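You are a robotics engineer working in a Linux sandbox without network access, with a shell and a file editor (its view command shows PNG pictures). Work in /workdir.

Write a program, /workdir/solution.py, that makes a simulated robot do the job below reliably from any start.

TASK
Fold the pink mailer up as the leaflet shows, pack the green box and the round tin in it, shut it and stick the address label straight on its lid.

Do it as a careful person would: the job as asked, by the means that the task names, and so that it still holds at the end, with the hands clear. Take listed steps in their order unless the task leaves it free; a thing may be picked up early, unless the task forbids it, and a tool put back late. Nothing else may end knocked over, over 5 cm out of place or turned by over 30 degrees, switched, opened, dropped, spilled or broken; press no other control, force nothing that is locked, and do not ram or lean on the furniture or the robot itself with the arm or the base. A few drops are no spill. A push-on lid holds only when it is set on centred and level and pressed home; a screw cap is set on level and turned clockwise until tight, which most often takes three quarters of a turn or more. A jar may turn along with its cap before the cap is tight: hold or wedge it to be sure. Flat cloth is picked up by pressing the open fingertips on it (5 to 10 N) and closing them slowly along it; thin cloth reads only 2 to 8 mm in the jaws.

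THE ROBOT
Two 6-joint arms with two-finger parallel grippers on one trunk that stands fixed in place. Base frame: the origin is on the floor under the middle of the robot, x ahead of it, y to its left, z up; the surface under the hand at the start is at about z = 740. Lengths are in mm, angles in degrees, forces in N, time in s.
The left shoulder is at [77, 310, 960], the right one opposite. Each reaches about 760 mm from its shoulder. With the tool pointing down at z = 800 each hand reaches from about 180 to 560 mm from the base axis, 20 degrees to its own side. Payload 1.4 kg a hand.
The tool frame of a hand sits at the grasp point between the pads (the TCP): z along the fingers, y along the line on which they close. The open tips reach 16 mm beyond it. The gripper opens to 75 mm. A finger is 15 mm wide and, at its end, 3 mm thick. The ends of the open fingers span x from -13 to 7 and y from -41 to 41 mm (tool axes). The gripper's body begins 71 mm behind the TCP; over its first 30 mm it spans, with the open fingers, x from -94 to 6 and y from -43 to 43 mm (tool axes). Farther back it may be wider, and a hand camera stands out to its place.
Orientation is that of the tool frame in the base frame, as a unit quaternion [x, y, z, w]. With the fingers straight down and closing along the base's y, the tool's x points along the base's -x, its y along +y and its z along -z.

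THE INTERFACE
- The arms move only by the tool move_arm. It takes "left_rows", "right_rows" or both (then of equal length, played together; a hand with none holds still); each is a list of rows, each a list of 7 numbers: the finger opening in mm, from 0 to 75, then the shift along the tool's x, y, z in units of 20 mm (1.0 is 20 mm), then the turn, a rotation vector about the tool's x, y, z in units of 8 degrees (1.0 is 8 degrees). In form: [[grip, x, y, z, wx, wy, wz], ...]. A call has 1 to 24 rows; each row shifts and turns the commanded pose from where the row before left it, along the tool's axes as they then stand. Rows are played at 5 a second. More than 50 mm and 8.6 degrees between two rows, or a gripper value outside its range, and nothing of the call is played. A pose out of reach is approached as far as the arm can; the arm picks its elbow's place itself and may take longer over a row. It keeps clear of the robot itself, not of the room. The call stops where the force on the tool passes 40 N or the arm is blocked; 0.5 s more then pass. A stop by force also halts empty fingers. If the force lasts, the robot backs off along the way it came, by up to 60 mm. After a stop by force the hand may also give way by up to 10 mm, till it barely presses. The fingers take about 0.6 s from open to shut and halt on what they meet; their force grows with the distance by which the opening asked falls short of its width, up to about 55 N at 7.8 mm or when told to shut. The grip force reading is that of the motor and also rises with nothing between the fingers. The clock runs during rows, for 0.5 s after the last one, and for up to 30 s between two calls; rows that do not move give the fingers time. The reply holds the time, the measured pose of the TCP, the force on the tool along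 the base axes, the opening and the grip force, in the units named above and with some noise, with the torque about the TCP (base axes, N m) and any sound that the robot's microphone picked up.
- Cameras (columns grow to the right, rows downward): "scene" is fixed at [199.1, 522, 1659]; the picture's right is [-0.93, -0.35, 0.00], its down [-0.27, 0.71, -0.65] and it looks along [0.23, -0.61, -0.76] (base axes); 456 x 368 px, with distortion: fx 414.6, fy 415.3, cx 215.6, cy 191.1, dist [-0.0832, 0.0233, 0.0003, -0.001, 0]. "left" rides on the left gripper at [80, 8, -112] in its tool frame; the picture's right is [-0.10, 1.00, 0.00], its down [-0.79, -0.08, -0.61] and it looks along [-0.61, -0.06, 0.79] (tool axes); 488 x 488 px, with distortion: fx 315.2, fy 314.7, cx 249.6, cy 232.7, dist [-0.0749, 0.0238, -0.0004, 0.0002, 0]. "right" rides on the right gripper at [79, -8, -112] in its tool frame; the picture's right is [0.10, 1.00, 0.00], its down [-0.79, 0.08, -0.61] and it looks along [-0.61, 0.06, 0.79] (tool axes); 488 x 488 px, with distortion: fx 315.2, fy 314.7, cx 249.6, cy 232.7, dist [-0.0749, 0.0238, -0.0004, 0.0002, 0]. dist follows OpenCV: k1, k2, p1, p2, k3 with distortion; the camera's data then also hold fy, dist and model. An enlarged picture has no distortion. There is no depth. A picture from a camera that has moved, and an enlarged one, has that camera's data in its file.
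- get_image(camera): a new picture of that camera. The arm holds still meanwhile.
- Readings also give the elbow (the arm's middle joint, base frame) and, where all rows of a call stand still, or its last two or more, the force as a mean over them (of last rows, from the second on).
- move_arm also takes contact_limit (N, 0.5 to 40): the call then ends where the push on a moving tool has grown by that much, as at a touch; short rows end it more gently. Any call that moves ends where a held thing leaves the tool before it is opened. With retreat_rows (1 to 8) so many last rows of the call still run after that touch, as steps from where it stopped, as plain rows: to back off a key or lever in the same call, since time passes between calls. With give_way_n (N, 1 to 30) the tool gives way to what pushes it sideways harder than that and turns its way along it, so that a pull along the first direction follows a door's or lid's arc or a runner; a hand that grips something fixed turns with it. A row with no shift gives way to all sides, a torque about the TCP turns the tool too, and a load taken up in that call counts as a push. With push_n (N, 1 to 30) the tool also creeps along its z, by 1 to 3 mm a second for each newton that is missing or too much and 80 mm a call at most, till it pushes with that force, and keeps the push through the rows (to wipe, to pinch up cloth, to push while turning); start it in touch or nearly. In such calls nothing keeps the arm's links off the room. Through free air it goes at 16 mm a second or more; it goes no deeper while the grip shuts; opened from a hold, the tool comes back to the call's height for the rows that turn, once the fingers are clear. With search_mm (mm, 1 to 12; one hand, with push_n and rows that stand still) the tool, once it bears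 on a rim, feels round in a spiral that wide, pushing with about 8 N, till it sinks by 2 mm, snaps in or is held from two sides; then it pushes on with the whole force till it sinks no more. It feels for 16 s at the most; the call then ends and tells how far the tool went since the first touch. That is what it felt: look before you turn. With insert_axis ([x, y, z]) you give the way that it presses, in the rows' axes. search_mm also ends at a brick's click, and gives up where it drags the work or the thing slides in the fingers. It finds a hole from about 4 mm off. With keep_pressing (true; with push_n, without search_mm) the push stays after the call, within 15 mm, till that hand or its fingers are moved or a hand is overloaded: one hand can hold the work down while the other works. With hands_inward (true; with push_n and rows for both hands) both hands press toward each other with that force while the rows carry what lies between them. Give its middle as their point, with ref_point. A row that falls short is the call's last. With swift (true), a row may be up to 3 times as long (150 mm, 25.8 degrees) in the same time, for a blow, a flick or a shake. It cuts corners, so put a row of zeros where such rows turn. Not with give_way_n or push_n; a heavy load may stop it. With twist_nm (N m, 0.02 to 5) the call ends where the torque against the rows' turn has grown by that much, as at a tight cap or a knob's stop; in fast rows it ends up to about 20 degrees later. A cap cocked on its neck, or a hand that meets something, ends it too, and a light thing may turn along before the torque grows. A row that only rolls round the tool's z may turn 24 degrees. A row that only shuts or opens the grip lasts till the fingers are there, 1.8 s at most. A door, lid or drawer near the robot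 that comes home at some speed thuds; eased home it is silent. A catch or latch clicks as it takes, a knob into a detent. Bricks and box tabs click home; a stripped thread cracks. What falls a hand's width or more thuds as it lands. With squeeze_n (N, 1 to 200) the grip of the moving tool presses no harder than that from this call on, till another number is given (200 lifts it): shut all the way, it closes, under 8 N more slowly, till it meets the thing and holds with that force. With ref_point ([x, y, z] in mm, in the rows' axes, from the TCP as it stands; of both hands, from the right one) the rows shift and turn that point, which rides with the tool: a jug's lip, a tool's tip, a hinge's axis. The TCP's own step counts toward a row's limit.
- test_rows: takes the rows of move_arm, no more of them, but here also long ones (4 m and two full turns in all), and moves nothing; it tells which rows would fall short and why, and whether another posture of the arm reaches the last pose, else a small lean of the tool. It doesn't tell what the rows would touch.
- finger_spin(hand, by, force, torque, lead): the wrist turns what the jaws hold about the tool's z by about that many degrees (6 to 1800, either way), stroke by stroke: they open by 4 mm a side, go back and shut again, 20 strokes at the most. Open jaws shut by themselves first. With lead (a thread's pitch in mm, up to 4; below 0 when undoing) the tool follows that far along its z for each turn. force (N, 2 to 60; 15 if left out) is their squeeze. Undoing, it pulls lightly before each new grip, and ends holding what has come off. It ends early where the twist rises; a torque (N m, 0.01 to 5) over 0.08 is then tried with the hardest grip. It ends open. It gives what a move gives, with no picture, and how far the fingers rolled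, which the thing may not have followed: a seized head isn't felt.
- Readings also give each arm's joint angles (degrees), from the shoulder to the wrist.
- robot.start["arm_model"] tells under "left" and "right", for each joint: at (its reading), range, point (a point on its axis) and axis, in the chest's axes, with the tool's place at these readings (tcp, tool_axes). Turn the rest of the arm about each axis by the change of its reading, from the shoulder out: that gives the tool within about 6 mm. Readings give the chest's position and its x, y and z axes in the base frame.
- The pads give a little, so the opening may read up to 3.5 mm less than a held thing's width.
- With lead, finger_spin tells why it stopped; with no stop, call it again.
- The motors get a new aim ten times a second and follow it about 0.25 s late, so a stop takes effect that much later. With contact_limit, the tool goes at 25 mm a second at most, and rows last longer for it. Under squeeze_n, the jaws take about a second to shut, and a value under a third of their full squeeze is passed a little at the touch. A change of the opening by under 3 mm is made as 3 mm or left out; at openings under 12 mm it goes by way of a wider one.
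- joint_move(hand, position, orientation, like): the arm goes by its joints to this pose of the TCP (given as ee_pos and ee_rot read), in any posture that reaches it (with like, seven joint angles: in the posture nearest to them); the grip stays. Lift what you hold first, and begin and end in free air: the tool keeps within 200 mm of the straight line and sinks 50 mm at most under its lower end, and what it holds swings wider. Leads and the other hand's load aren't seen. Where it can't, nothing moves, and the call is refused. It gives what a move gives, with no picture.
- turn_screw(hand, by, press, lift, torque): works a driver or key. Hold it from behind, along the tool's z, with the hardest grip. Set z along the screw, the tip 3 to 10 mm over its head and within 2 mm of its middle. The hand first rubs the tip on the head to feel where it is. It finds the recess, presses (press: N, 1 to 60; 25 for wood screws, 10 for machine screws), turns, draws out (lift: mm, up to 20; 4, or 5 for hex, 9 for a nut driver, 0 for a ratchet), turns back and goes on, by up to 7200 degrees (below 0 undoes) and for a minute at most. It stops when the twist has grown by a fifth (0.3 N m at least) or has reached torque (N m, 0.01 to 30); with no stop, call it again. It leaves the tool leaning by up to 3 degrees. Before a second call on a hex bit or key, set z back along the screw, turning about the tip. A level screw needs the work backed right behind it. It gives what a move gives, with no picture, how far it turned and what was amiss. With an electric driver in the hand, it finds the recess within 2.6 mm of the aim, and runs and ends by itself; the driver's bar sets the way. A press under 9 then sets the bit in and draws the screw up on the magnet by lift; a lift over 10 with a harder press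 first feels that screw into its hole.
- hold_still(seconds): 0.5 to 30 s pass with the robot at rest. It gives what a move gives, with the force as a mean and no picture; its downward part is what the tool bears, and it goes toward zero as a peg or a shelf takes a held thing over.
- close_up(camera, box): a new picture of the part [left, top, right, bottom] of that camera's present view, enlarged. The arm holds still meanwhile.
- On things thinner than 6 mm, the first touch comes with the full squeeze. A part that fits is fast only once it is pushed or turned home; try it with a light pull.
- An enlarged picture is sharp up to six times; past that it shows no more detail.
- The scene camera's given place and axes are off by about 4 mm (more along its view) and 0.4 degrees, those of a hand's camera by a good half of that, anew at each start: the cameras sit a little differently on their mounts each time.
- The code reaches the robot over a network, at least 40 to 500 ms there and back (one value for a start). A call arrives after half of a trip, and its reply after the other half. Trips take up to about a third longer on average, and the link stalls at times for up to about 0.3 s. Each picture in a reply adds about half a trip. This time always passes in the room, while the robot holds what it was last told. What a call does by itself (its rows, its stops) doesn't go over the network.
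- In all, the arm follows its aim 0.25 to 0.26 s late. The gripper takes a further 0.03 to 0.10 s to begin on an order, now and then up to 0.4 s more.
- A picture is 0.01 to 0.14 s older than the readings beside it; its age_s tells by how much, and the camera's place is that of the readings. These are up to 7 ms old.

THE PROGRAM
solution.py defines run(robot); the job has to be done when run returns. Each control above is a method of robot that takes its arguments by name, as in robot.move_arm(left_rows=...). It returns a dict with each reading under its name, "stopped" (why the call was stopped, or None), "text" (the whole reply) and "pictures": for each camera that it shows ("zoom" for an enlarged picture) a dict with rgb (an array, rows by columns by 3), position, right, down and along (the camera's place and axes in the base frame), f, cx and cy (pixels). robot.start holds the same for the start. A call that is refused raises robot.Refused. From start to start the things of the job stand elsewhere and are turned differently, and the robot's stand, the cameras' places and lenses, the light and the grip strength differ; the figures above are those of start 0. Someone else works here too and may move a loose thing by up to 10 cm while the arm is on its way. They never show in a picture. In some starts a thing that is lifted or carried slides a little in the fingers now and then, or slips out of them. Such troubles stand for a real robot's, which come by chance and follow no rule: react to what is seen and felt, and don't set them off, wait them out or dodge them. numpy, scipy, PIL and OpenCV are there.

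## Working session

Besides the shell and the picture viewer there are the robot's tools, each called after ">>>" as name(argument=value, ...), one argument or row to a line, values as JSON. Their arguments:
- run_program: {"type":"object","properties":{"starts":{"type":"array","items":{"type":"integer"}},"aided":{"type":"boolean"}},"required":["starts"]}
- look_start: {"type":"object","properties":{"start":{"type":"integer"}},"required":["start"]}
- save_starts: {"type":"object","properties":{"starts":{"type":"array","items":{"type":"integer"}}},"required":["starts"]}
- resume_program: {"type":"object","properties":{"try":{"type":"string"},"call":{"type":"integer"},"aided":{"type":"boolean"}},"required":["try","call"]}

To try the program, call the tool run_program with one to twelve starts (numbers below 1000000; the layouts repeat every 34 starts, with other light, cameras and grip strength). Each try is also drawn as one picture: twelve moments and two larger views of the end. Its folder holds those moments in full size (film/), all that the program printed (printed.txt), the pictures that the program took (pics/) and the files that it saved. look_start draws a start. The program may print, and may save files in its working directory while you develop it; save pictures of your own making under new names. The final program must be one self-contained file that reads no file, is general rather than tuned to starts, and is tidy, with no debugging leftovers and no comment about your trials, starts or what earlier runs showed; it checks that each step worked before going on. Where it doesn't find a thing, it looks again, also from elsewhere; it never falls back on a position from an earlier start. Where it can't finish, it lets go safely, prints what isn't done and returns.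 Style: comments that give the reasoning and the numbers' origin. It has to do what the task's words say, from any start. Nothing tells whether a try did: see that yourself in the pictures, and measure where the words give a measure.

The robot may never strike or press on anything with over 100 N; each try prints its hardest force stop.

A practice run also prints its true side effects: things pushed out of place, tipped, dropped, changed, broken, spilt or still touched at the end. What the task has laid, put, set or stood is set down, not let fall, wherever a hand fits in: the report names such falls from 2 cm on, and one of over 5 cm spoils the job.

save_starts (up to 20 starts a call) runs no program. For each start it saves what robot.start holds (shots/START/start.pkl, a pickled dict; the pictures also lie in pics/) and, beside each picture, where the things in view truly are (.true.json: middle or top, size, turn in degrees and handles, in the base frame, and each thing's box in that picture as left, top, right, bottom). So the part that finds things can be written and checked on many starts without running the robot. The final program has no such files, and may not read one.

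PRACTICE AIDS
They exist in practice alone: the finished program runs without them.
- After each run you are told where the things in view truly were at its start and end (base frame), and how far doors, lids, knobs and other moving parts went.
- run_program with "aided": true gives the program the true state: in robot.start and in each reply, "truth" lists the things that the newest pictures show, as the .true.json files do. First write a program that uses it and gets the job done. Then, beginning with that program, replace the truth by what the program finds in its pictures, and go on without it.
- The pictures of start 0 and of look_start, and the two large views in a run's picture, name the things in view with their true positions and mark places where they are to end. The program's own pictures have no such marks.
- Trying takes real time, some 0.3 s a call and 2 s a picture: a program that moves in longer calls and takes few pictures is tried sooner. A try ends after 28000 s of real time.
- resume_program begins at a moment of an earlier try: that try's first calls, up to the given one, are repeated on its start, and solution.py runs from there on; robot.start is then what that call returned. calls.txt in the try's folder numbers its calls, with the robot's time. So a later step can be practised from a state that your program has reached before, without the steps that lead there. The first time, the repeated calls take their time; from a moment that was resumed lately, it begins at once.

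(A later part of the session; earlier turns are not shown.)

```bash
cd /workdir; cat src/h_ways.py
```

```text
# ---------------------------------------------------------------------------- the hands' ways
# All are given for the left hand in the mailer's axes; the right hand does the mirror image.
# A crease keeps only a little over half of the angle it was bent to, so each is bent well past
# where it is to stay, and held there some seconds.

def along(angle):
    """The direction this far up from the u axis."""
    return vec(cosd(angle), 0, sind(angle))


def aside(angle):
    """The direction this far up from the v axis."""
    return vec(0, cosd(angle), sind(angle))


def touch(point, R, grip, finger, push=(0, 0, 0)):
    """One fingertip at the point: finger 1 is the rear or outer one, -1 the other."""
    arm = finger * grip / 2 * R[:, 1]
    return At(point - arm, R, grip, push, cross(arm, push))


BACK_CREASE, FRONT_CREASE, LID_CREASE = vec(54, 0, 1.4), vec(-54, 0, 1.4), vec(54, 0, 59.4)
WALL, LID = 58.0, 104.0  # height of the walls, length of the lid


def on_base(wall, press=0.0):
    """Holds the base down, clear of the other hand that raises this wall."""
    u, v, grip = (-28, 66, 75) if wall == "back" else (22, 58, 38)
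    return At((u, v, 6 - press / 8), held(90, 42), grip, (0, 0, -press))


def pinch(wall, start):
    """Starts a crease in the flat blank. One fingertip presses the base, the other squeezes against
    the cut edge beyond the crease, and the hand leans over the first so that friction lifts the edge.
    Gives the hand's place with open jaws, the way out to the edge, the press, and the leaning way."""
    edge, most = ((109.7, 100), 44) if wall == "back" else ((-111.5, 74), 34)
    hinge, out, axis = PANELS[wall].hinge, PANELS[wall].out, PANELS[wall].axis

    def rim(angle):
        return hinge + turn(axis * angle) @ (vec(*edge, CARD / 2) - hinge)

    inner, hold = vec(*rim(start)[:2], CARD) - 71.5 * out, -24 * UP
    upright, above = turn(axis * -1.5) @ held(90, 3), rim(start)[2] - 0.3
    way = []
    for angle in np.arange(start + 2, 135, 4.0):
        span = rim(angle) - inner
        tilt = atand(span[2], span @ out) - np.degrees(np.arcsin(above / np.hypot(span @ out, span[2])))
        if tilt > most:
            break
        Q = turn(axis * tilt)
        jaws = Q @ out * (span @ Q @ out) / 2
        lift = 2 * turn(axis * angle) @ UP
        way.append(At(inner + jaws - 2 * UP, Q @ upright, 30, hold, cross(-jaws, hold) + cross(span, lift)))
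    return At(inner + 37.5 * out - 5 * UP, upright, 75, hold, cross(-20 * out, hold)), way


def behind_wing(start, back, force=1.0, gap=0.0):
    """The rear finger behind the lid's wing, which a started back crease has lifted off the table.
    Drawn forward with `force` times what is needed, it raises lid and back wall; the lid's own
    crease gives 10 degrees meanwhile. Near its root the wing itself hardly bends."""
    lid = back + np.interp(back - start, [0, 25], [0, 10])
    point = BACK_CREASE + WALL * along(back) + 90 * along(lid) + [gap, np.interp(back, [20, 50], [106, 98]), 0]
    depth = min(80 * sind(start), 26) + np.interp(back - start, [0, 15, 40], [0, 5, 8])
    return touch(point - depth * along(88), held(90, np.interp(back, [20, 50], [32, 45]), -2),
                 np.interp(back, [35, 65], [75, 45]), 1, (-force * np.clip(300 / point[2], 2.5, 6), 0, 0))


def on_lid(back, grip, lid=None, press=0.0, bend=0.0):
    """Astride the lid's middle, the back wall and the lid at these angles to the table; bend is the
    torque on the back crease (N mm)."""
    lid = back if lid is None else lid
    tip, push = BACK_CREASE + WALL * along(back) + 62 * along(lid) + [0, 62, 0], vec(0, 0, -press)
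    return At(tip, held(90, 45, lid - 90), grip, push, cross(BACK_CREASE + [0, 20, 0] - tip, push) - [0, bend, 0])


def before_front(start, angle, force, gap=0.0):
    """The front finger's pad against the front wall's edge, and from 90 degrees on its tip on the wall."""
    depth = np.interp(angle, [min(start, 39), 40, 90], [min(57.5 * sind(start) + 1, 24), 16, 15])
    lean = np.interp(angle, [30, 80, 135], [-12, 0, 10])
    R, face = held(90, 35, -lean), along(90 - angle)
    way, finger = along(-lean), along(90 - lean)
    point = FRONT_CREASE + [0, 35, 0] + 57.5 * along(180 - angle) - 1.4 * face - gap * way
    point -= depth * (finger if angle < 90 + lean else along(180 - angle))
    way = way + np.clip((face @ finger) / (face @ way), -0.8, 0.8) * finger  # friction carries the rest
    return touch(point, R, np.interp(angle, [40, 90], [50, 36]), -1, force * way / (way @ face))


def on_front(grip, press=0.0, angle=88):
    """Astride the upright front wall, near its top."""
    return At(FRONT_CREASE + [0, 45, 0] + 36 * along(180 - angle), held(90, 42, 90 - angle), grip, (0, 0, -press))


def behind_flap(flap, mailer, angle, force=0.0, gap=0.0):
    """The shut fingers behind an ear or the wing, 38 mm from its crease, to sweep it inward."""
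    if flap == "wing":
        root, face, R = LID_CREASE + [0, 77, 55], along(180), held(90, 60)
    else:
        lean, back = np.interp(angle, [0, 70], [5, 0]), flap == "back ear"
        wall = mailer.folds["back"] if back else 180 - mailer.folds["front"]
        root = (BACK_CREASE + 10 * along(wall) if back else FRONT_CREASE + 14 * along(wall)) + [0, 85, 0]
        face, R = along(wall + (90 if back else -90)), held(90, 46 if back else 32, lean)
    out, way = face * sind(angle) + aside(0) * cosd(angle), face * cosd(angle) - aside(0) * sind(angle)
    return At(root + 38 * out - (gap + np.interp(angle, [0, 45], [3.9, 6.4])) * way, R, 0, force * way * [1, 1, 0])


SIDE_CREASE = vec(0, 88.3, 1.4)


def outer_finger(v, z, lean, grip, push=(0, 0), u=-22, pitch=16, finger=1):
    """For the side wall the hand comes from the front and leans outward; push is inward and upward."""
    return touch(vec(u, v, z), held(180, pitch, -lean), grip, finger, (0, -push[0], push[1]))


def under_side(outer, reach, depth, lean, grip, force=0.0, **where):
    """The outer finger's pad under the side flap, `reach` from its crease, the tip `depth` further in."""
    point = SIDE_CREASE + reach * aside(outer) + 1.4 * aside(outer - 90) - depth * aside(max(outer, 90 - lean))
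    return outer_finger(*point[1:], lean, grip, force * vec(sind(outer), cosd(outer)), **where)


def on_side(outer, top, grip, force=0.0, pitch=17):
    """Astride the side flap at the strip that becomes the wall's top."""
    tip = SIDE_CREASE + WALL * aside(outer) + 2.5 * aside(outer + top) - [24, 0, 0]
    return At(tip, held(180, pitch, outer + top - 90), grip, force * aside(outer - 90))


# The outer finger stands the outer wall up while the inner one bends the flap over into the box;
# then the jaws close on both walls, and the inner wall's tabs go home in the base's slots.
ROLL_UP = [outer_finger(178, 120, 35, 10, finger=-1), outer_finger(180, 92, 42, 20, finger=-1),
           outer_finger(160, 66, 46, 40, finger=-1), outer_finger(153, 28, 46, 50),
           under_side(44, WALL, 15, 46, 50, 1), under_side(60, WALL, 12, 46, 50, 2),
           under_side(75, WALL, 11, 44, 50, 2.5, pitch=19), under_side(90, WALL, 10, 38, 48, 3, u=-16, pitch=21)]
ROLL_IN = [outer_finger(90, z, lean, grip, push, u=-16, pitch=21) for z, lean, grip, push in (
    (45, 20, 44, (2, -2)), (36, 8, 44, (1, -2)), (26, 0, 37, (0, -1.5)), (14, 0, 32, (0, 0)), (14, 0, 20, (0, 0)), (15, 0, 10, (0, 0)))]


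def on_roll(z, grip, press=0.0):
    return At((-14, 85, z), held(180, 20), grip, (0, 0, -press))


def on_tuck(tuck, grip, press=0.0, share=0.0, pitch=15):
    """Astride the tuck flap of the upright lid. With share 1 the hand bends the tuck's crease with
    250 N mm, and leans on the lid so that the lid's own crease stays as it is."""
    lid = 90 + 6 * share
    ridge = LID_CREASE + [0, 26, 0] + LID * along(lid)
    tip, push = ridge + 35 * along(lid + tuck), -press * along(lid) - share * along(lid + 90)
    return At(tip, held(90, pitch, lid + tuck - 90), grip, push, cross(ridge - tip, push) - [0, 250 * share, 0])


def over_ridge(lid, tuck, lean, grip, on_tuck=0.0, on_lid=0.0, squeezed=0.0, reach=36):
    """The jaws over the ridge between lid and tuck, the front fingertip on the tuck. It gives both
    creases these torques (N mm), until the jaws' squeeze takes the tuck's over (squeezed = 1)."""
    bearing = 90 + lid + tuck
    point = LID_CREASE + [0, 26, 0] + LID * along(90 + lid) + reach * along(bearing) + 1.4 * along(bearing - 90)
    across = on_tuck / reach
    lengthwise = (on_lid - across * (reach + LID * cosd(tuck))) / (LID * sind(max(tuck, 20)))
    at = touch(point, held(90, 15, lean), grip, -1, (1 - squeezed) * (across * along(bearing + 90) + lengthwise * along(bearing)))
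    return at.but(push=at.push - UP * squeezed * on_lid / max(54 - at.tip[0], 40))


def atop_lid(lid, lean, grip, force):
    """The rear fingertip on the lid, 72 mm from its crease."""
    point = LID_CREASE + [0, 26, 0] + 72 * along(90 + lid) + 1.4 * along(lid)
    return touch(point, held(90, 15, lean), grip, 1, force * along(180 + lid))


# The tuck must point back at the lid by 115 degrees or so to pass inside the front wall.
SHUTTING = [[over_ridge(6, 50, 0, 60, 60, 110), over_ridge(12, 62, 0, 60, 150, 200), over_ridge(18, 76, 0, 60, 230, 230),
             over_ridge(25, 95, -2, 52, 250, 250)],
            [over_ridge(28, 112, -2, 42, 220, 250, 0.5, 32)] + [over_ridge(34, 118, 2, 34, 220, 230, 1, 32)] * 2,
            [over_ridge(lid, tuck, lean, 34, 250, 200, 1, 32) for lid, tuck, lean in ((48, 118, 16), (60, 118, 28), (71, 116, 36))],
            [atop_lid(72, 25, 48, 3.5), atop_lid(74, 5, 60, 4), atop_lid(80, -4, 60, 4)], [atop_lid(90, -6, 60, 7)]]


def at_label(depth, z, grip, lean=60):
    """In the label's axes: the fingertips this far in from its near edge, the hand laid back."""
    return At((depth - 40, 0, z), held(90, 0, lean), grip)
```

```bash
cd /workdir; cat src/k_job.py
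```

```text
# ---------------------------------------------------------------------------- the job

def overbent(back):
    return on_lid(back, 0, press=9, bend=130 + 4 * (back - 90))


def back_needs(side):
    down, leaning = pinch("back", 0)
    work = [down, leaning[-1], behind_wing(14, 14, 0, 6), behind_wing(14, 70), overbent(90)]
    return [(OTHER[side], on_base("back", 22))] + [(side, at) for at in work]


def pressing_front(force):
    at = before_front(16, 136, 0)
    return touch(at.tip - at.grip / 2 * at.R[:, 1], at.R, at.grip, -1, force * along(-65))


def front_needs(side):
    down, leaning = pinch("front", 0)
    return [(OTHER[side], on_base("front", 22))] + [(side, at) for at in (down, leaning[-1], before_front(16, 16, 1.5, 7), pressing_front(28))]


def ear_needs(side, mailer):
    work = [behind_flap(ear, mailer, angle, 2) for ear in ("back ear", "front ear") for angle in (0, 140)]
    return [(OTHER[side], on_front(0, 5))] + [(side, at) for at in work + [at.off(0, 35, 25) for at in work[::2]]]


UNDER_FLAP = under_side(11, 121, 24, 48, 56, pitch=15)


def beside_lid(back, lid):
    """The way in from the side to the leaning lid."""
    astride = on_lid(back, 60, lid).but(R=held(90, 45, -2)).off(8, 0, 0)
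    return [astride.off(0, 80, 25), astride]


def side_needs(side, mailer):
    work = [UNDER_FLAP.off(0, 38, 4), UNDER_FLAP, on_side(28, 70, 0, 4), on_side(90, 0, 0, -3, 19), ROLL_UP[1], ROLL_UP[-1], ROLL_IN[3], on_roll(21, 0, 12)]
    holds = [on_front(0, 5)] + (beside_lid(68, 68) + [on_lid(92, 0, press=7)] if mailer.folds["back"] < 82 else [])
    return [(OTHER[side], at) for at in holds] + [(side, at) for at in work]


def in_box(name, z, grip, pitch):
    """The green box goes in across the middle and is pushed back; the tin goes in before it."""
    return At((2, 0, z), held(90, pitch, 6), grip) if name == "green box" else At((-18, 0, z), held(180, pitch), grip)


def pack_needs():
    return [("left", in_box(name, z, 60, pitch)) for name, pitch in zip(LOOSE, (0, 20)) for z in (5, 100)]


def on_top(u, v, z=0.0, press=0.0, grip=26):
    return At((u, v, LID_TOP + z), held(90, 6), grip, (0, 0, -press))


LID_TOP = 58.5
TUCK_PITCH = {"left": 30, "right": 15}  # the left hand only holds the tuck, and reaches farther when tipped


def shut_needs():
    wings = [behind_flap("wing", None, angle, 3) for angle in (0, 152)]
    right = [on_tuck(74, 0, 6, 1), SHUTTING[0][-1], SHUTTING[2][-1], SHUTTING[-1][-1], at_label(13, LID_TOP + 3, 0), at_label(-20, LID_TOP + 14, 12)]
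    both = [(side, at) for side in SIDES for at in wings + [wings[0].off(0, 35, 22), on_tuck(0, 0, 6, pitch=TUCK_PITCH[side])]]
    return both + [("right", at) for at in right] + [("left", on_top(18, 0, press=8))]


class Job(Planner):
    TRIES = 4

    def __init__(self, robot):
        super().__init__(robot)
        self.holds = dict.fromkeys(SIDES)

    def at(self, side, at):
        return at.into(side, self.mailer.origin, self.mailer.yaw)

    def move(self, side, way, speed=120, **options):
        """Plays a way that is given for the left hand in the mailer's axes."""
        self.go(side, [self.at(side, at) for at in way], speed, **options)

    def reach(self, side, way, speed=120, **options):
        """Like move, but from wherever the hand is."""
        self.travel(side, self.at(side, way[0]))
        self.move(side, way[1:], speed, **options)

    def fold(self, side, name):
        return self.mailer.folds[name if name in PANELS else f"{side} {name}"]

    def expect(self, side, folds):
        self.mailer = self.mailer.folded({name if name in PANELS else f"{side} {name}": angle for name, angle in folds.items()})

    def look(self, side, az=125):
        self.face(side, self.mailer.at(20, 0, 30), az, 15, distance=400)
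        self.measure([self.hands.view(side)])

    # ------------------------------------------------------------------------ holding

    def let_go(self, side):
        if self.holds[side]:
            here = self.hands.goal[side]
            wide = here.grip if here.grip > 20 else 36
            leaving = [here.off(0, 0, 10, out=20, grip=wide), here.off(0, 0, 15, out=80, grip=wide)]
            if self.holds[side] == "tuck":
                leaving = [here.off(*self.mailer.R @ [0, 62 * SIGN[side], 18], grip=wide)]
            self.go(side, [here.off(), here.off(grip=wide)] + leaving, squeeze_n=200)
            self.holds[side] = None

    def hold_base(self, side, at):
        self.let_go(side)
        self.reach(side, [at.off(0, 0, 25, out=50), at.off(0, 0, 14)])
        self.holds[side] = "base"
        self.move(side, [at.off(0, 0, -1), at], 40)

    def hold_front(self, side):
        if self.holds[side] != "front":
            self.let_go(side)
            angle = min(self.fold(side, "front"), 90) - 2
            self.reach(side, [on_front(30, 0, angle).off(out=75), on_front(30, 0, angle)])
            self.holds[side] = "front"
            self.move(side, [on_front(20, 0, angle), on_front(0, 0, angle), on_front(0, 5), on_front(0, 5)], squeeze_n=200)
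            self.expect(side, {"front": 88})
            if not 0.8 < self.hands.width(side) < 5:
                raise Failed("the front wall is not in the jaws")

    def hold_lid(self, side):
        """Takes the lid from the side and stands it and the back wall upright."""
        self.let_go(side)
        back = min(self.fold(side, "back"), 84)
        self.reach(side, beside_lid(back, back + self.fold(side, "lid")))
        self.holds[side] = "lid"
        self.move(side, [on_lid(min(back + 6, 90), 30).but(R=held(90, 45, -6))] + [on_lid(min(back + 14, 90), 0)] * 2, squeeze_n=200)
        self.move(side, [on_lid(92, 0, press=7)], 50)
        self.expect(side, {"back": 90, "lid": 0})
        if not 0.8 < self.hands.width(side) < 5:
            raise Failed("the lid is not in the jaws")

    def hold_tuck(self, side):
        if self.holds[side] != "tuck":
            self.let_go(side)
            holding = on_tuck(0, 0, 6, pitch=TUCK_PITCH[side])
            astride = At((self.mailer.spot("tuck", 251, 26) - self.mailer.origin) @ self.mailer.R, holding.R, 40)
            self.reach(side, [astride.off(0, 62, 14), astride])
            self.holds[side] = "tuck"
            self.move(side, [astride.but(grip=0)] * 3 + [holding], squeeze_n=200)
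            self.expect(side, {"lid": 90 - self.fold(side, "back"), "tuck": 0})
            if not 0.8 < self.hands.width(side) < 5:
                raise Failed("the tuck flap is not in the jaws")

    def stand_by(self, side):
        """Takes a hand out of the other one's way."""
        self.let_go(side)
        if SIGN[side] * (self.hands.goal[side].tip - self.mailer.origin) @ self.mailer.R[:, 1] < 190:
            self.face(side, self.mailer.at(0, SIGN[side] * 160, 0), 120, 15)

    # ------------------------------------------------------------------------ making room

    def find(self, name):
        """Looks at a thing from near by, and all round the bench if it is not where it was seen last."""
        side, last = "right" if name == "label" else "left", self.bench.blocks.get(name)
        targets = [vec(x, SIGN[side] * y, TABLE) for x, y in ((470, 260), (600, 200), (330, 300), (560, 380), (450, 100), (380, 450))]
        targets = ([last.centre] if last else []) + targets
        for _ in range(10):
            if not targets:
                break
            target = targets.pop(0)
            self.face(side, target, 170, 12, distance=330)
            view = self.hands.view(side)
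            block = spot(view, colour_masks(view, self.table[side]), name)
            if block and block.misfit < 1.5:
                self.bench.note(name, block)
                if norm(block.centre - target) < 40:
                    return block
                targets.insert(0, block.centre)
        raise Failed(f"the {name} is nowhere to be seen")

    def slide(self, name, room):
        self.let_go("left")
        self.stand_by("right")
        block = self.find(name)
        at, shift = self.best_slide(name, room)
        self.travel("left", at.off(0, 0, 40))
        self.go("left", [at.off(0, 0, 10)])
        self.go("left", [at.off(), at], 40)
        # The soft arm trails by about a centimetre under the thing's friction.
        shift = shift + 8 * unit(shift)
        self.go("left", [at.but(tip=at.tip + shift)], 70)
        here = self.hands.pose("left")[0]
        self.go("left", [at.but(tip=here).off(0, 0, 8), at.but(tip=here).off(0, 0, 50)])
        block.centre[:2] = here[:2]
        self.find(name)

    def choose(self, options):
        """Of several ways to do a piece of work, {hand: needs}, the best one and the place for it.
        Loose things that stand in its way are slid aside first."""
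        for _ in range(3):
            plans = {side: self.best_place(needs) for side, needs in options.items()}
            side = min(plans, key=lambda side: plans[side][1])
            if plans[side][1] < 40:
                break
            free = {side: self.best_place(needs, LOOSE) for side, needs in options.items()}
            other = min(free, key=lambda side: free[side][1])
            if free[other][1] > plans[side][1] - 25:
                break
            room = self.room(free[other][0], options[other])
            self.slide(min((name for name in LOOSE if name in self.bench.blocks), key=lambda name: self.bench.blocks[name].gap(room)), room)
        return side, plans[side][0]

    def lay_out(self, wall, needs):
        """One hand drags the blank to where the other can raise this wall, and holds it down there.
        Gives that other hand. Pressed lightly, the fingertips grip the board better than the table does."""
        side, place = self.choose({side: needs(side) for side in SIDES})
        holder = OTHER[side]
        self.stand_by(side)
        self.hold_base(holder, on_base(wall, 7))
        if norm(place - self.mailer.place) > 1:
            before, start, goal = self.hands.pose(holder), self.at(holder, on_base(wall, 7)), on_base(wall, 7).into(holder, *level(place))
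            drag = 3 * unit(goal.tip - start.tip)
            self.go(holder, [start.but(push=start.push + drag)])
            self.haul(holder, goal.but(push=goal.push + drag), 60, 5)
            tip, R = self.hands.pose(holder)
            turned = turn_of(R @ before[1].T)[2]
            self.mailer = self.mailer.placed(*(tip + rz(turned) @ (self.mailer.origin - before[0]))[:2], self.mailer.yaw + turned)
        self.move(holder, [on_base(wall, 7), on_base(wall, 22)], 60)
        return side

    def shift(self, side, hold, place):
        """Moves the mailer, which the hand holds in this way, just clear of the table. Tells whether it did."""
        if norm(place - self.mailer.place) < 1:
            return False
        self.move(side, [hold.off(0, 0, 2)])
        self.mailer = self.mailer.placed(*place)
        self.move(side, [hold.off(0, 0, 2)] * 3, 80)
        return True

    def carry(self, side, needs):
        """The hand takes the front wall, and carries the mailer to where the work can be done."""
        place = self.choose({side: needs})[1]
        self.stand_by(OTHER[side])
        self.hold_front(side)
        if self.shift(side, on_front(0), place):
            self.move(side, [on_front(0, 5)])

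    # ------------------------------------------------------------------------ folding

    def start_crease(self, side, wall):
        down, leaning = pinch(wall, self.fold(side, wall))
        self.reach(side, [down.off(0, 0, 55), down.off(0, 0, 28)], squeeze_n=200)
        self.move(side, [down.off(0, 0, 14)], 40)
        self.holds[side] = "edge"
        self.move(side, [down.off(0, 0, 2), down], 40)
        self.move(side, [down.but(grip=45)] * 3, squeeze_n=11)
        self.move(side, leaning + leaning[-1:] * 10, 40)
        self.peek()
        # The card springs back between the opening fingers.
        width = self.hands.goal[side].grip = self.hands.width(side)
        back = [at.but(grip=grip) for at, grip in zip(leaning[::-2], np.linspace(width, 75, len(leaning[::-2])))]
        self.move(side, back + [down, down.off(0, 0, 8), down.off(0, 0, 64)], squeeze_n=200)
        self.holds[side] = None
        self.expect(side, {wall: 14})

    def raise_back(self):
        side = self.lay_out("back", back_needs)
        self.look(side, 110)
        if self.fold(side, "back") < 45:
            for _ in range(4):
                if self.fold(side, "back") < 10:
                    self.start_crease(side, "back")
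                    self.look(side, 110)
            start = self.fold(side, "back")
            if start < 8:
                raise Failed("the back crease will not start")
            behind = behind_wing(start, start, 0, gap=6)
            self.reach(side, [behind.off(0, 0, 65), behind.off(0, 0, 30)])
            self.holds[side] = "lid"
            self.move(side, [behind, behind_wing(start, start, 0), behind_wing(start, start)], 40)
            self.peek()
            self.move(side, [behind_wing(start, back) for back in np.arange(start + 2, 78, 4)], 60)
            self.peek()
            # The rear finger keeps the lid up while the hand slides in to its middle.
            upright = touch(on_lid(80, 0, 88).tip, held(90, 45, -2), 45, 1, (-2.5, -2, 0))
            self.haul(side, self.at(side, upright), 60, 6)
            self.peek()
            self.move(side, [on_lid(82, 20, 86).off(-8, 0, 0)] + [on_lid(82, 0, 85)] * 4, 60)
            if not 0.8 < self.hands.width(side) < 5:
                raise Failed("the lid is not in the jaws")
            self.move(side, [on_lid(82, 0, press=9, bend=110)], 60)
        else:
            self.hold_lid(side)
        self.stand_by(OTHER[side])
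        self.expect(side, {"back": 85})
        self.peek()
        self.shift(side, on_lid(85, 0), self.best_place([(side, overbent(back)) for back in (90, 140)])[0])
        self.move(side, [overbent(back) for back in range(90, 141, 10)], 80)
        self.hands.wait(14)
        self.peek()
        self.move(side, [on_lid(back, 0, press=(back - 70) / 7, bend=3 * (back - 80)) for back in (125, 110, 95)] + [on_lid(80, 0, 82), on_lid(80, 50, 82)], 80)
        self.let_go(side)
        self.expect(side, {"back": 68})
        self.look(side, 110)

    def raise_front(self):
        side = self.lay_out("front", front_needs)
        self.look(side, 150)
        for _ in range(5):
            if self.fold(side, "front") < 9:
                self.start_crease(side, "front")
                self.look(side, 150)
        start = self.fold(side, "front")
        if start < 9:
            raise Failed("the front crease will not start")

        def against(angle):
            return before_front(start, angle, np.interp(angle, [min(start, 49), 50, 90, 135], [1.5, 4, 5, 6]))

        before = before_front(start, start, 0, gap=7)
        self.reach(side, [before.off(0, 0, 45), before.off(0, 0, 10)])
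        self.holds[side] = "edge"
        self.move(side, [before.off(0, 0, -1), before.off(0, 0, 1)], 40)
        self.move(side, [against(angle) for angle in np.arange(start, 134, 5)] + [against(136)], 60)
        self.move(side, [pressing_front(force) for force in (12, 20, 28, 28)])
        self.hands.wait(10)
        self.peek()
        leaving = [before_front(start, angle, 0) for angle in (95, 80, 70)]
        self.move(side, [against(angle) for angle in (136, 125, 110)] + leaving + [leaving[-1].off(0, 0, 50)], 60)
        self.holds[side] = None
        self.expect(side, {"front": 85})
        self.let_go(OTHER[side])
        self.look(side, 150)

    def sweep(self, side, flap, most, force, seconds):
        """Sweeps an ear or a wing inward with the shut fingers."""
        start = max(self.fold(side, flap), 0)
        behind = behind_flap(flap, self.mailer, start, gap=11)
        self.reach(side, [behind.off(0, 35, 70), behind.off(0, 35, 22), behind])
        self.holds[side] = "edge"
        angles = [start + 5] + [angle for angle in np.linspace(15, most, 9) if angle > start + 8]
        self.move(side, [behind_flap(flap, self.mailer, angle, np.interp(angle - start, [0, 30, 135], [0.5, 0.8 * force, force])) for angle in angles], 60)
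        self.hands.wait(seconds)
        leaving = [behind_flap(flap, self.mailer, angle) for angle in (120, 100, 80, 65)]
        self.move(side, leaving + [leaving[-1].off(0, 45, 25), leaving[-1].off(0, 60, 75)], 80)
        self.holds[side] = None
        self.expect(side, {flap: 85})

    def fold_ears(self, side):
        self.carry(OTHER[side], ear_needs(side, self.mailer))
        self.look(side)
        for ear, most in (("back ear", 145), ("front ear", 140)):
            if self.fold(side, ear) < 70:
                self.sweep(side, ear, most, 2, 6)
                self.look(side)

    def bend_side(self, side):
        """Lifts the side flap and bends the two creases of the wall's top."""
        holder = OTHER[side]
        self.carry(holder, side_needs(side, self.mailer))
        self.look(side, 160)
        if self.fold(side, "outer") < 25:
            # With the mailer lifted, a finger fits under the flap.
            held_down = self.hands.goal[holder]
            self.reach(side, [UNDER_FLAP.off(0, 38, 74), UNDER_FLAP.off(0, 38, 4)])
            self.go(holder, [held_down.off(0, 0, 33)])
            self.holds[side] = "edge"
            self.move(side, [UNDER_FLAP], 60)
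            self.go(holder, [held_down.off(), held_down], 50)
            self.move(side, [under_side(outer, 121, 24, 46, 44, 1.5) for outer in (20, 32, 44)] + [under_side(45, WALL, -2, 45, 40, 1.5)], 80)
            outer = 45
        else:
            outer = min(self.fold(side, "outer"), 70)
            self.reach(side, [on_side(outer, 0, 44).off(out=85), on_side(outer, 0, 36)], 80)
            self.holds[side] = "edge"
        self.move(side, [on_side(outer, 0, 0)] * 4, squeeze_n=30)
        self.move(side, [on_side(38, 30, 0, 3), on_side(28, 70, 0, 4), on_side(50, 40, 0, -1), on_side(70, 20, 0, -2, 19), on_side(90, 0, 0, -3, 19)], 70)
        self.move(side, [on_side(70, 15, 0), on_side(50, 28, 0), on_side(50, 28, 30), on_side(50, 28, 30).off(out=75)], squeeze_n=200)
        self.holds[side] = None
        self.expect(side, {"outer": 46, "top": 30})
        self.look(side, 160)

    def roll_side(self, side):
        holder = OTHER[side]
        self.carry(holder, side_needs(side, self.mailer))
        # The back ear goes into the wall only with the back wall upright; the first wall then keeps it so.
        if self.fold(side, "back") < 82:
            self.let_go(holder)
            self.look(holder)
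            self.hold_lid(holder)
        self.look(side, 160)
        self.reach(side, ROLL_UP, 80)
        self.holds[side] = "wall"
        self.move(side, ROLL_IN[:4], 50)
        self.move(side, ROLL_IN[4:] + [on_roll(16, 0)] * 2, squeeze_n=50)
        # A light grip slides down the walls and takes the inner one's tabs home.
        self.move(side, [on_roll(16, 22), on_roll(26, 22)])
        self.move(side, [on_roll(26, 0)] * 5, squeeze_n=6)
        self.move(side, [on_roll(21, 0, 12)] * 2, 30)
        self.move(side, [on_roll(21, 26), on_roll(90, 26).off(-6, 0, 0)], squeeze_n=200)
        self.holds[side] = None
        self.expect(side, {"outer": 90, "top": 85, "inner": 95, "back ear": 90, "front ear": 90})
        self.let_go(holder)
        self.look(side, 160)

    # ------------------------------------------------------------------------ packing and shutting

    def pack(self, name):
        if self.best_place(pack_needs())[1] != self.place_costs(self.mailer.place[None], pack_needs(), ())[0]:
            self.carry("right", pack_needs())
        self.stand_by("right")
        self.find(name)
        for _ in range(2):
            if self.best_grip(name)[2] > 45:
                self.slide(name, self.outline(self.mailer.place))
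        self.look("left")
        block = self.find(name)
        grip, pitch, _ = self.best_grip(name)
        self.travel("left", grip.off(0, 0, 70))
        self.go("left", [grip.off(0, 0, 26), grip], 80)
        self.go("left", [grip.but(grip=0)] * 5, squeeze_n=15)
        self.holds["left"] = name
        if not 36 < self.hands.width("left") < 47:
            raise Failed(f"the {name} is not in the jaws")
        del self.bench.blocks[name]
        self.go("left", [grip.off(0, 0, 70, grip=0)])
        self.load["left"] = balls((np.outer([-0.5, 0, 0.5], rz(block.yaw)[:, 0]) * (block.size[0] - block.size[1]) + 5 * UP) @ grip.R + TIP * UP, 24)
        self.reach("left", [in_box(name, 105, 0, pitch), in_box(name, 30, 0, pitch), in_box(name, 7, 0, pitch)], 80)
        self.load["left"] = np.zeros((0, 4))
        if self.hands.width("left") < 36:
            raise Failed(f"the {name} slipped out")
        self.move("left", [in_box(name, 7, 56, pitch)] * 3 + [in_box(name, 32, 56, pitch)], squeeze_n=200)
        if name == "green box":
            stick = At((-28, 0, 10), held(90), 0)
            self.move("left", [in_box(name, 32, 0, pitch), stick.off(0, 0, 22), stick])
            self.move("left", [At((5, 0, 10), held(90, 0, 8), 0, (2, 0, 0))], 60)
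            self.move("left", [stick.off(18, 0, 2), stick.off(18, 0, 90)])
        else:
            self.move("left", [in_box(name, 100, 56, pitch)])
        self.holds["left"] = None
        self.packed.add(name)
        self.look("left")

    def fold_wing(self, side):
        holder = OTHER[side]
        if self.holds[holder] != "tuck":
            self.stand_by(side)
            self.look(holder)
            self.hold_tuck(holder)
        self.look(side)
        self.sweep(side, "wing", 152, 3, 4)
        self.look(side)

    def bend_tuck(self):
        self.stand_by("left")
        self.hold_tuck("right")
        self.move("right", [on_tuck(tuck, 0, 6, min(tuck / 16, 1)) for tuck in (8, 16, 30, 45, 60, 74)], 60)
        self.hands.wait(4)
        self.move("right", [on_tuck(60, 0, 3, 0.5), on_tuck(45, 0), on_tuck(45, 30), on_tuck(45, 30).off(out=40)], 80)
        self.holds["right"] = None
        self.expect("right", {"tuck": 43})
        self.look("right", 110)

    def shut(self):
        self.stand_by("left")
        lid, tuck = self.fold("right", "lid") + self.fold("right", "back") - 90, self.fold("right", "tuck")
        self.reach("right", [over_ridge(lid, tuck, 5, 60).off(0, 0, 30), over_ridge(lid, tuck, 2, 60).off(0, 0, 4)], 80)
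        self.holds["right"] = "ridge"
        for way in SHUTTING:
            self.move("right", way, 40)
        self.hands.wait(3)
        self.move("right", [SHUTTING[-1][-1].off(0, 0, z) for z in (0, 25, 70)], 60)
        self.holds["right"] = None
        self.expect("right", {"lid": 90, "tuck": 90, "left wing": 90, "right wing": 90})
        self.look("right", 110)

    def stick_label(self):
        self.stand_by("left")
        label = self.find("label")

        def at_feeder(depth, z, grip, lean):
            return at_label(depth, z, grip, lean).into("right", label.centre, label.yaw)

        def on_mailer(depth, z, grip, lean=60):
            return at_label(depth + 1, LID_TOP + z, grip, lean)

        # The flatter the hand lies the less it bends the label, but the nearer its wrist comes to the stand.
        lean = min((60, 52, 45, 40), key=lambda lean: self.strain("right", at_feeder(-22, 2, 30, lean), ("label", "feeder")) - lean / 2)
        self.travel("right", at_feeder(-24, 25, 30, lean))
        self.go("right", [at_feeder(-22, 2, 30, lean), at_feeder(12, 2, 30, lean)], 60)
        self.go("right", [at_feeder(12, 3, grip, lean) for grip in (15, 0, 0)], squeeze_n=200)
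        self.go("right", [at_feeder(8, 25, 0, lean), at_feeder(-5, 70, 0, lean)], 50)
        self.reach("right", [on_mailer(12, 85, 0), on_mailer(25, 50, 0), on_mailer(24, 38, 0)], 50)
        self.move("right", [on_mailer(17, 22, 0), on_mailer(13, 8, 0), on_mailer(12, 3, 0)], 40)
        # The glue holds on to the lower finger, so the other hand keeps the label down while that one leaves.
        self.reach("left", [on_top(18, 50, 80), on_top(18, 0, 25)])
        self.move("left", [on_top(18, 0), on_top(18, 0, press=8)], 40)
        self.move("right", [on_mailer(15, 8, 12)] * 3, 40)
        self.move("right", [on_mailer(4, 9, 12), on_mailer(-8, 10, 12), on_mailer(-20, 14, 12), on_mailer(-25, 50, 12, 50)], 30)
        self.stand_by("right")
        for v in (0, 19, -19):
            self.move("left", [on_top(18, v, 12), on_top(22, v), on_top(22, v, press=4), on_top(-22, v, press=4), on_top(-22, v), on_top(-22, v, 12)], 60)
        self.move("left", [on_top(-10, 0, 70)])
        self.labelled = True
        self.look("left")

    # ------------------------------------------------------------------------ all of it

    def look_round(self):
        sights = self.learn_arms()[0]
        views = [view for view, _ in sights]
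        self.table = {side: table_colour([view for view in views if view.side == side]) for side in SIDES}
        for side in SIDES:
            for x, y, az, pitch in ((560, 250, 165, 22), (430, 330, 180, 5)):
                self.face(side, vec(x, SIGN[side] * y, TABLE), az, pitch, distance=400)
                views.append(self.hands.view(side))
        masks = [colour_masks(view, self.table[view.side]) for view in views]
        things = {}
        for name in THINGS:
            found = [block for block in (spot(view, mask, name) for view, mask in zip(views, masks)) if block]
            if found:
                things[name] = min(found, key=lambda block: block.misfit + block.range / 300)
        self.bench = survey(views, masks, self.mailer, things)
        self.packed, self.labelled = set(), False

    def insist(self, what, done, attempt, *args):
        """Tries a step until the pictures show it done."""
        for _ in range(self.TRIES):
            if done():
                return
            try:
                attempt(*args)
            except Failed as why:
                print(f"{what}: {why}")
                self.recover()
        if not done():
            raise Failed(what)

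    def recover(self):
        for side in SIDES:
            with suppress(Failed):
                self.let_go(side)
            self.holds[side], self.load[side] = None, np.zeros((0, 4))
        self.stand_by("right")
        self.look("left")

    def steps(self):
        fold = self.fold
        yield "raising the back wall", lambda: fold("left", "back") > 55, self.raise_back
        yield "raising the front wall", lambda: fold("left", "front") > 78, self.raise_front
        for side in SIDES:
            yield f"folding the {side} ears in", lambda: min(fold(side, "back ear"), fold(side, "front ear")) >= 70, self.fold_ears, side
        for side in SIDES[::-1]:
            yield f"bending the {side} flap", lambda: fold(side, "outer") > 30 and fold(side, "top") + fold(side, "inner") > 12, self.bend_side, side
            yield f"rolling the {side} wall", lambda: fold(side, "outer") > 82, self.roll_side, side
        for name in LOOSE:
            yield f"packing the {name}", lambda: name in self.packed, self.pack, name
        yield "placing the mailer", lambda: self.ready, self.make_ready
        for side in SIDES[::-1]:
            yield f"folding the {side} wing in", lambda: fold(side, "wing") > 82, self.fold_wing, side
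        yield "bending the tuck flap", lambda: fold("right", "tuck") > 35, self.bend_tuck
        yield "shutting the lid", lambda: fold("right", "back") + fold("right", "lid") > 174, self.shut
        yield "sticking the label on", lambda: self.labelled, self.stick_label

    ready = False

    def make_ready(self):
        self.carry("right", shut_needs())
        self.let_go("right")
        self.ready = True
```

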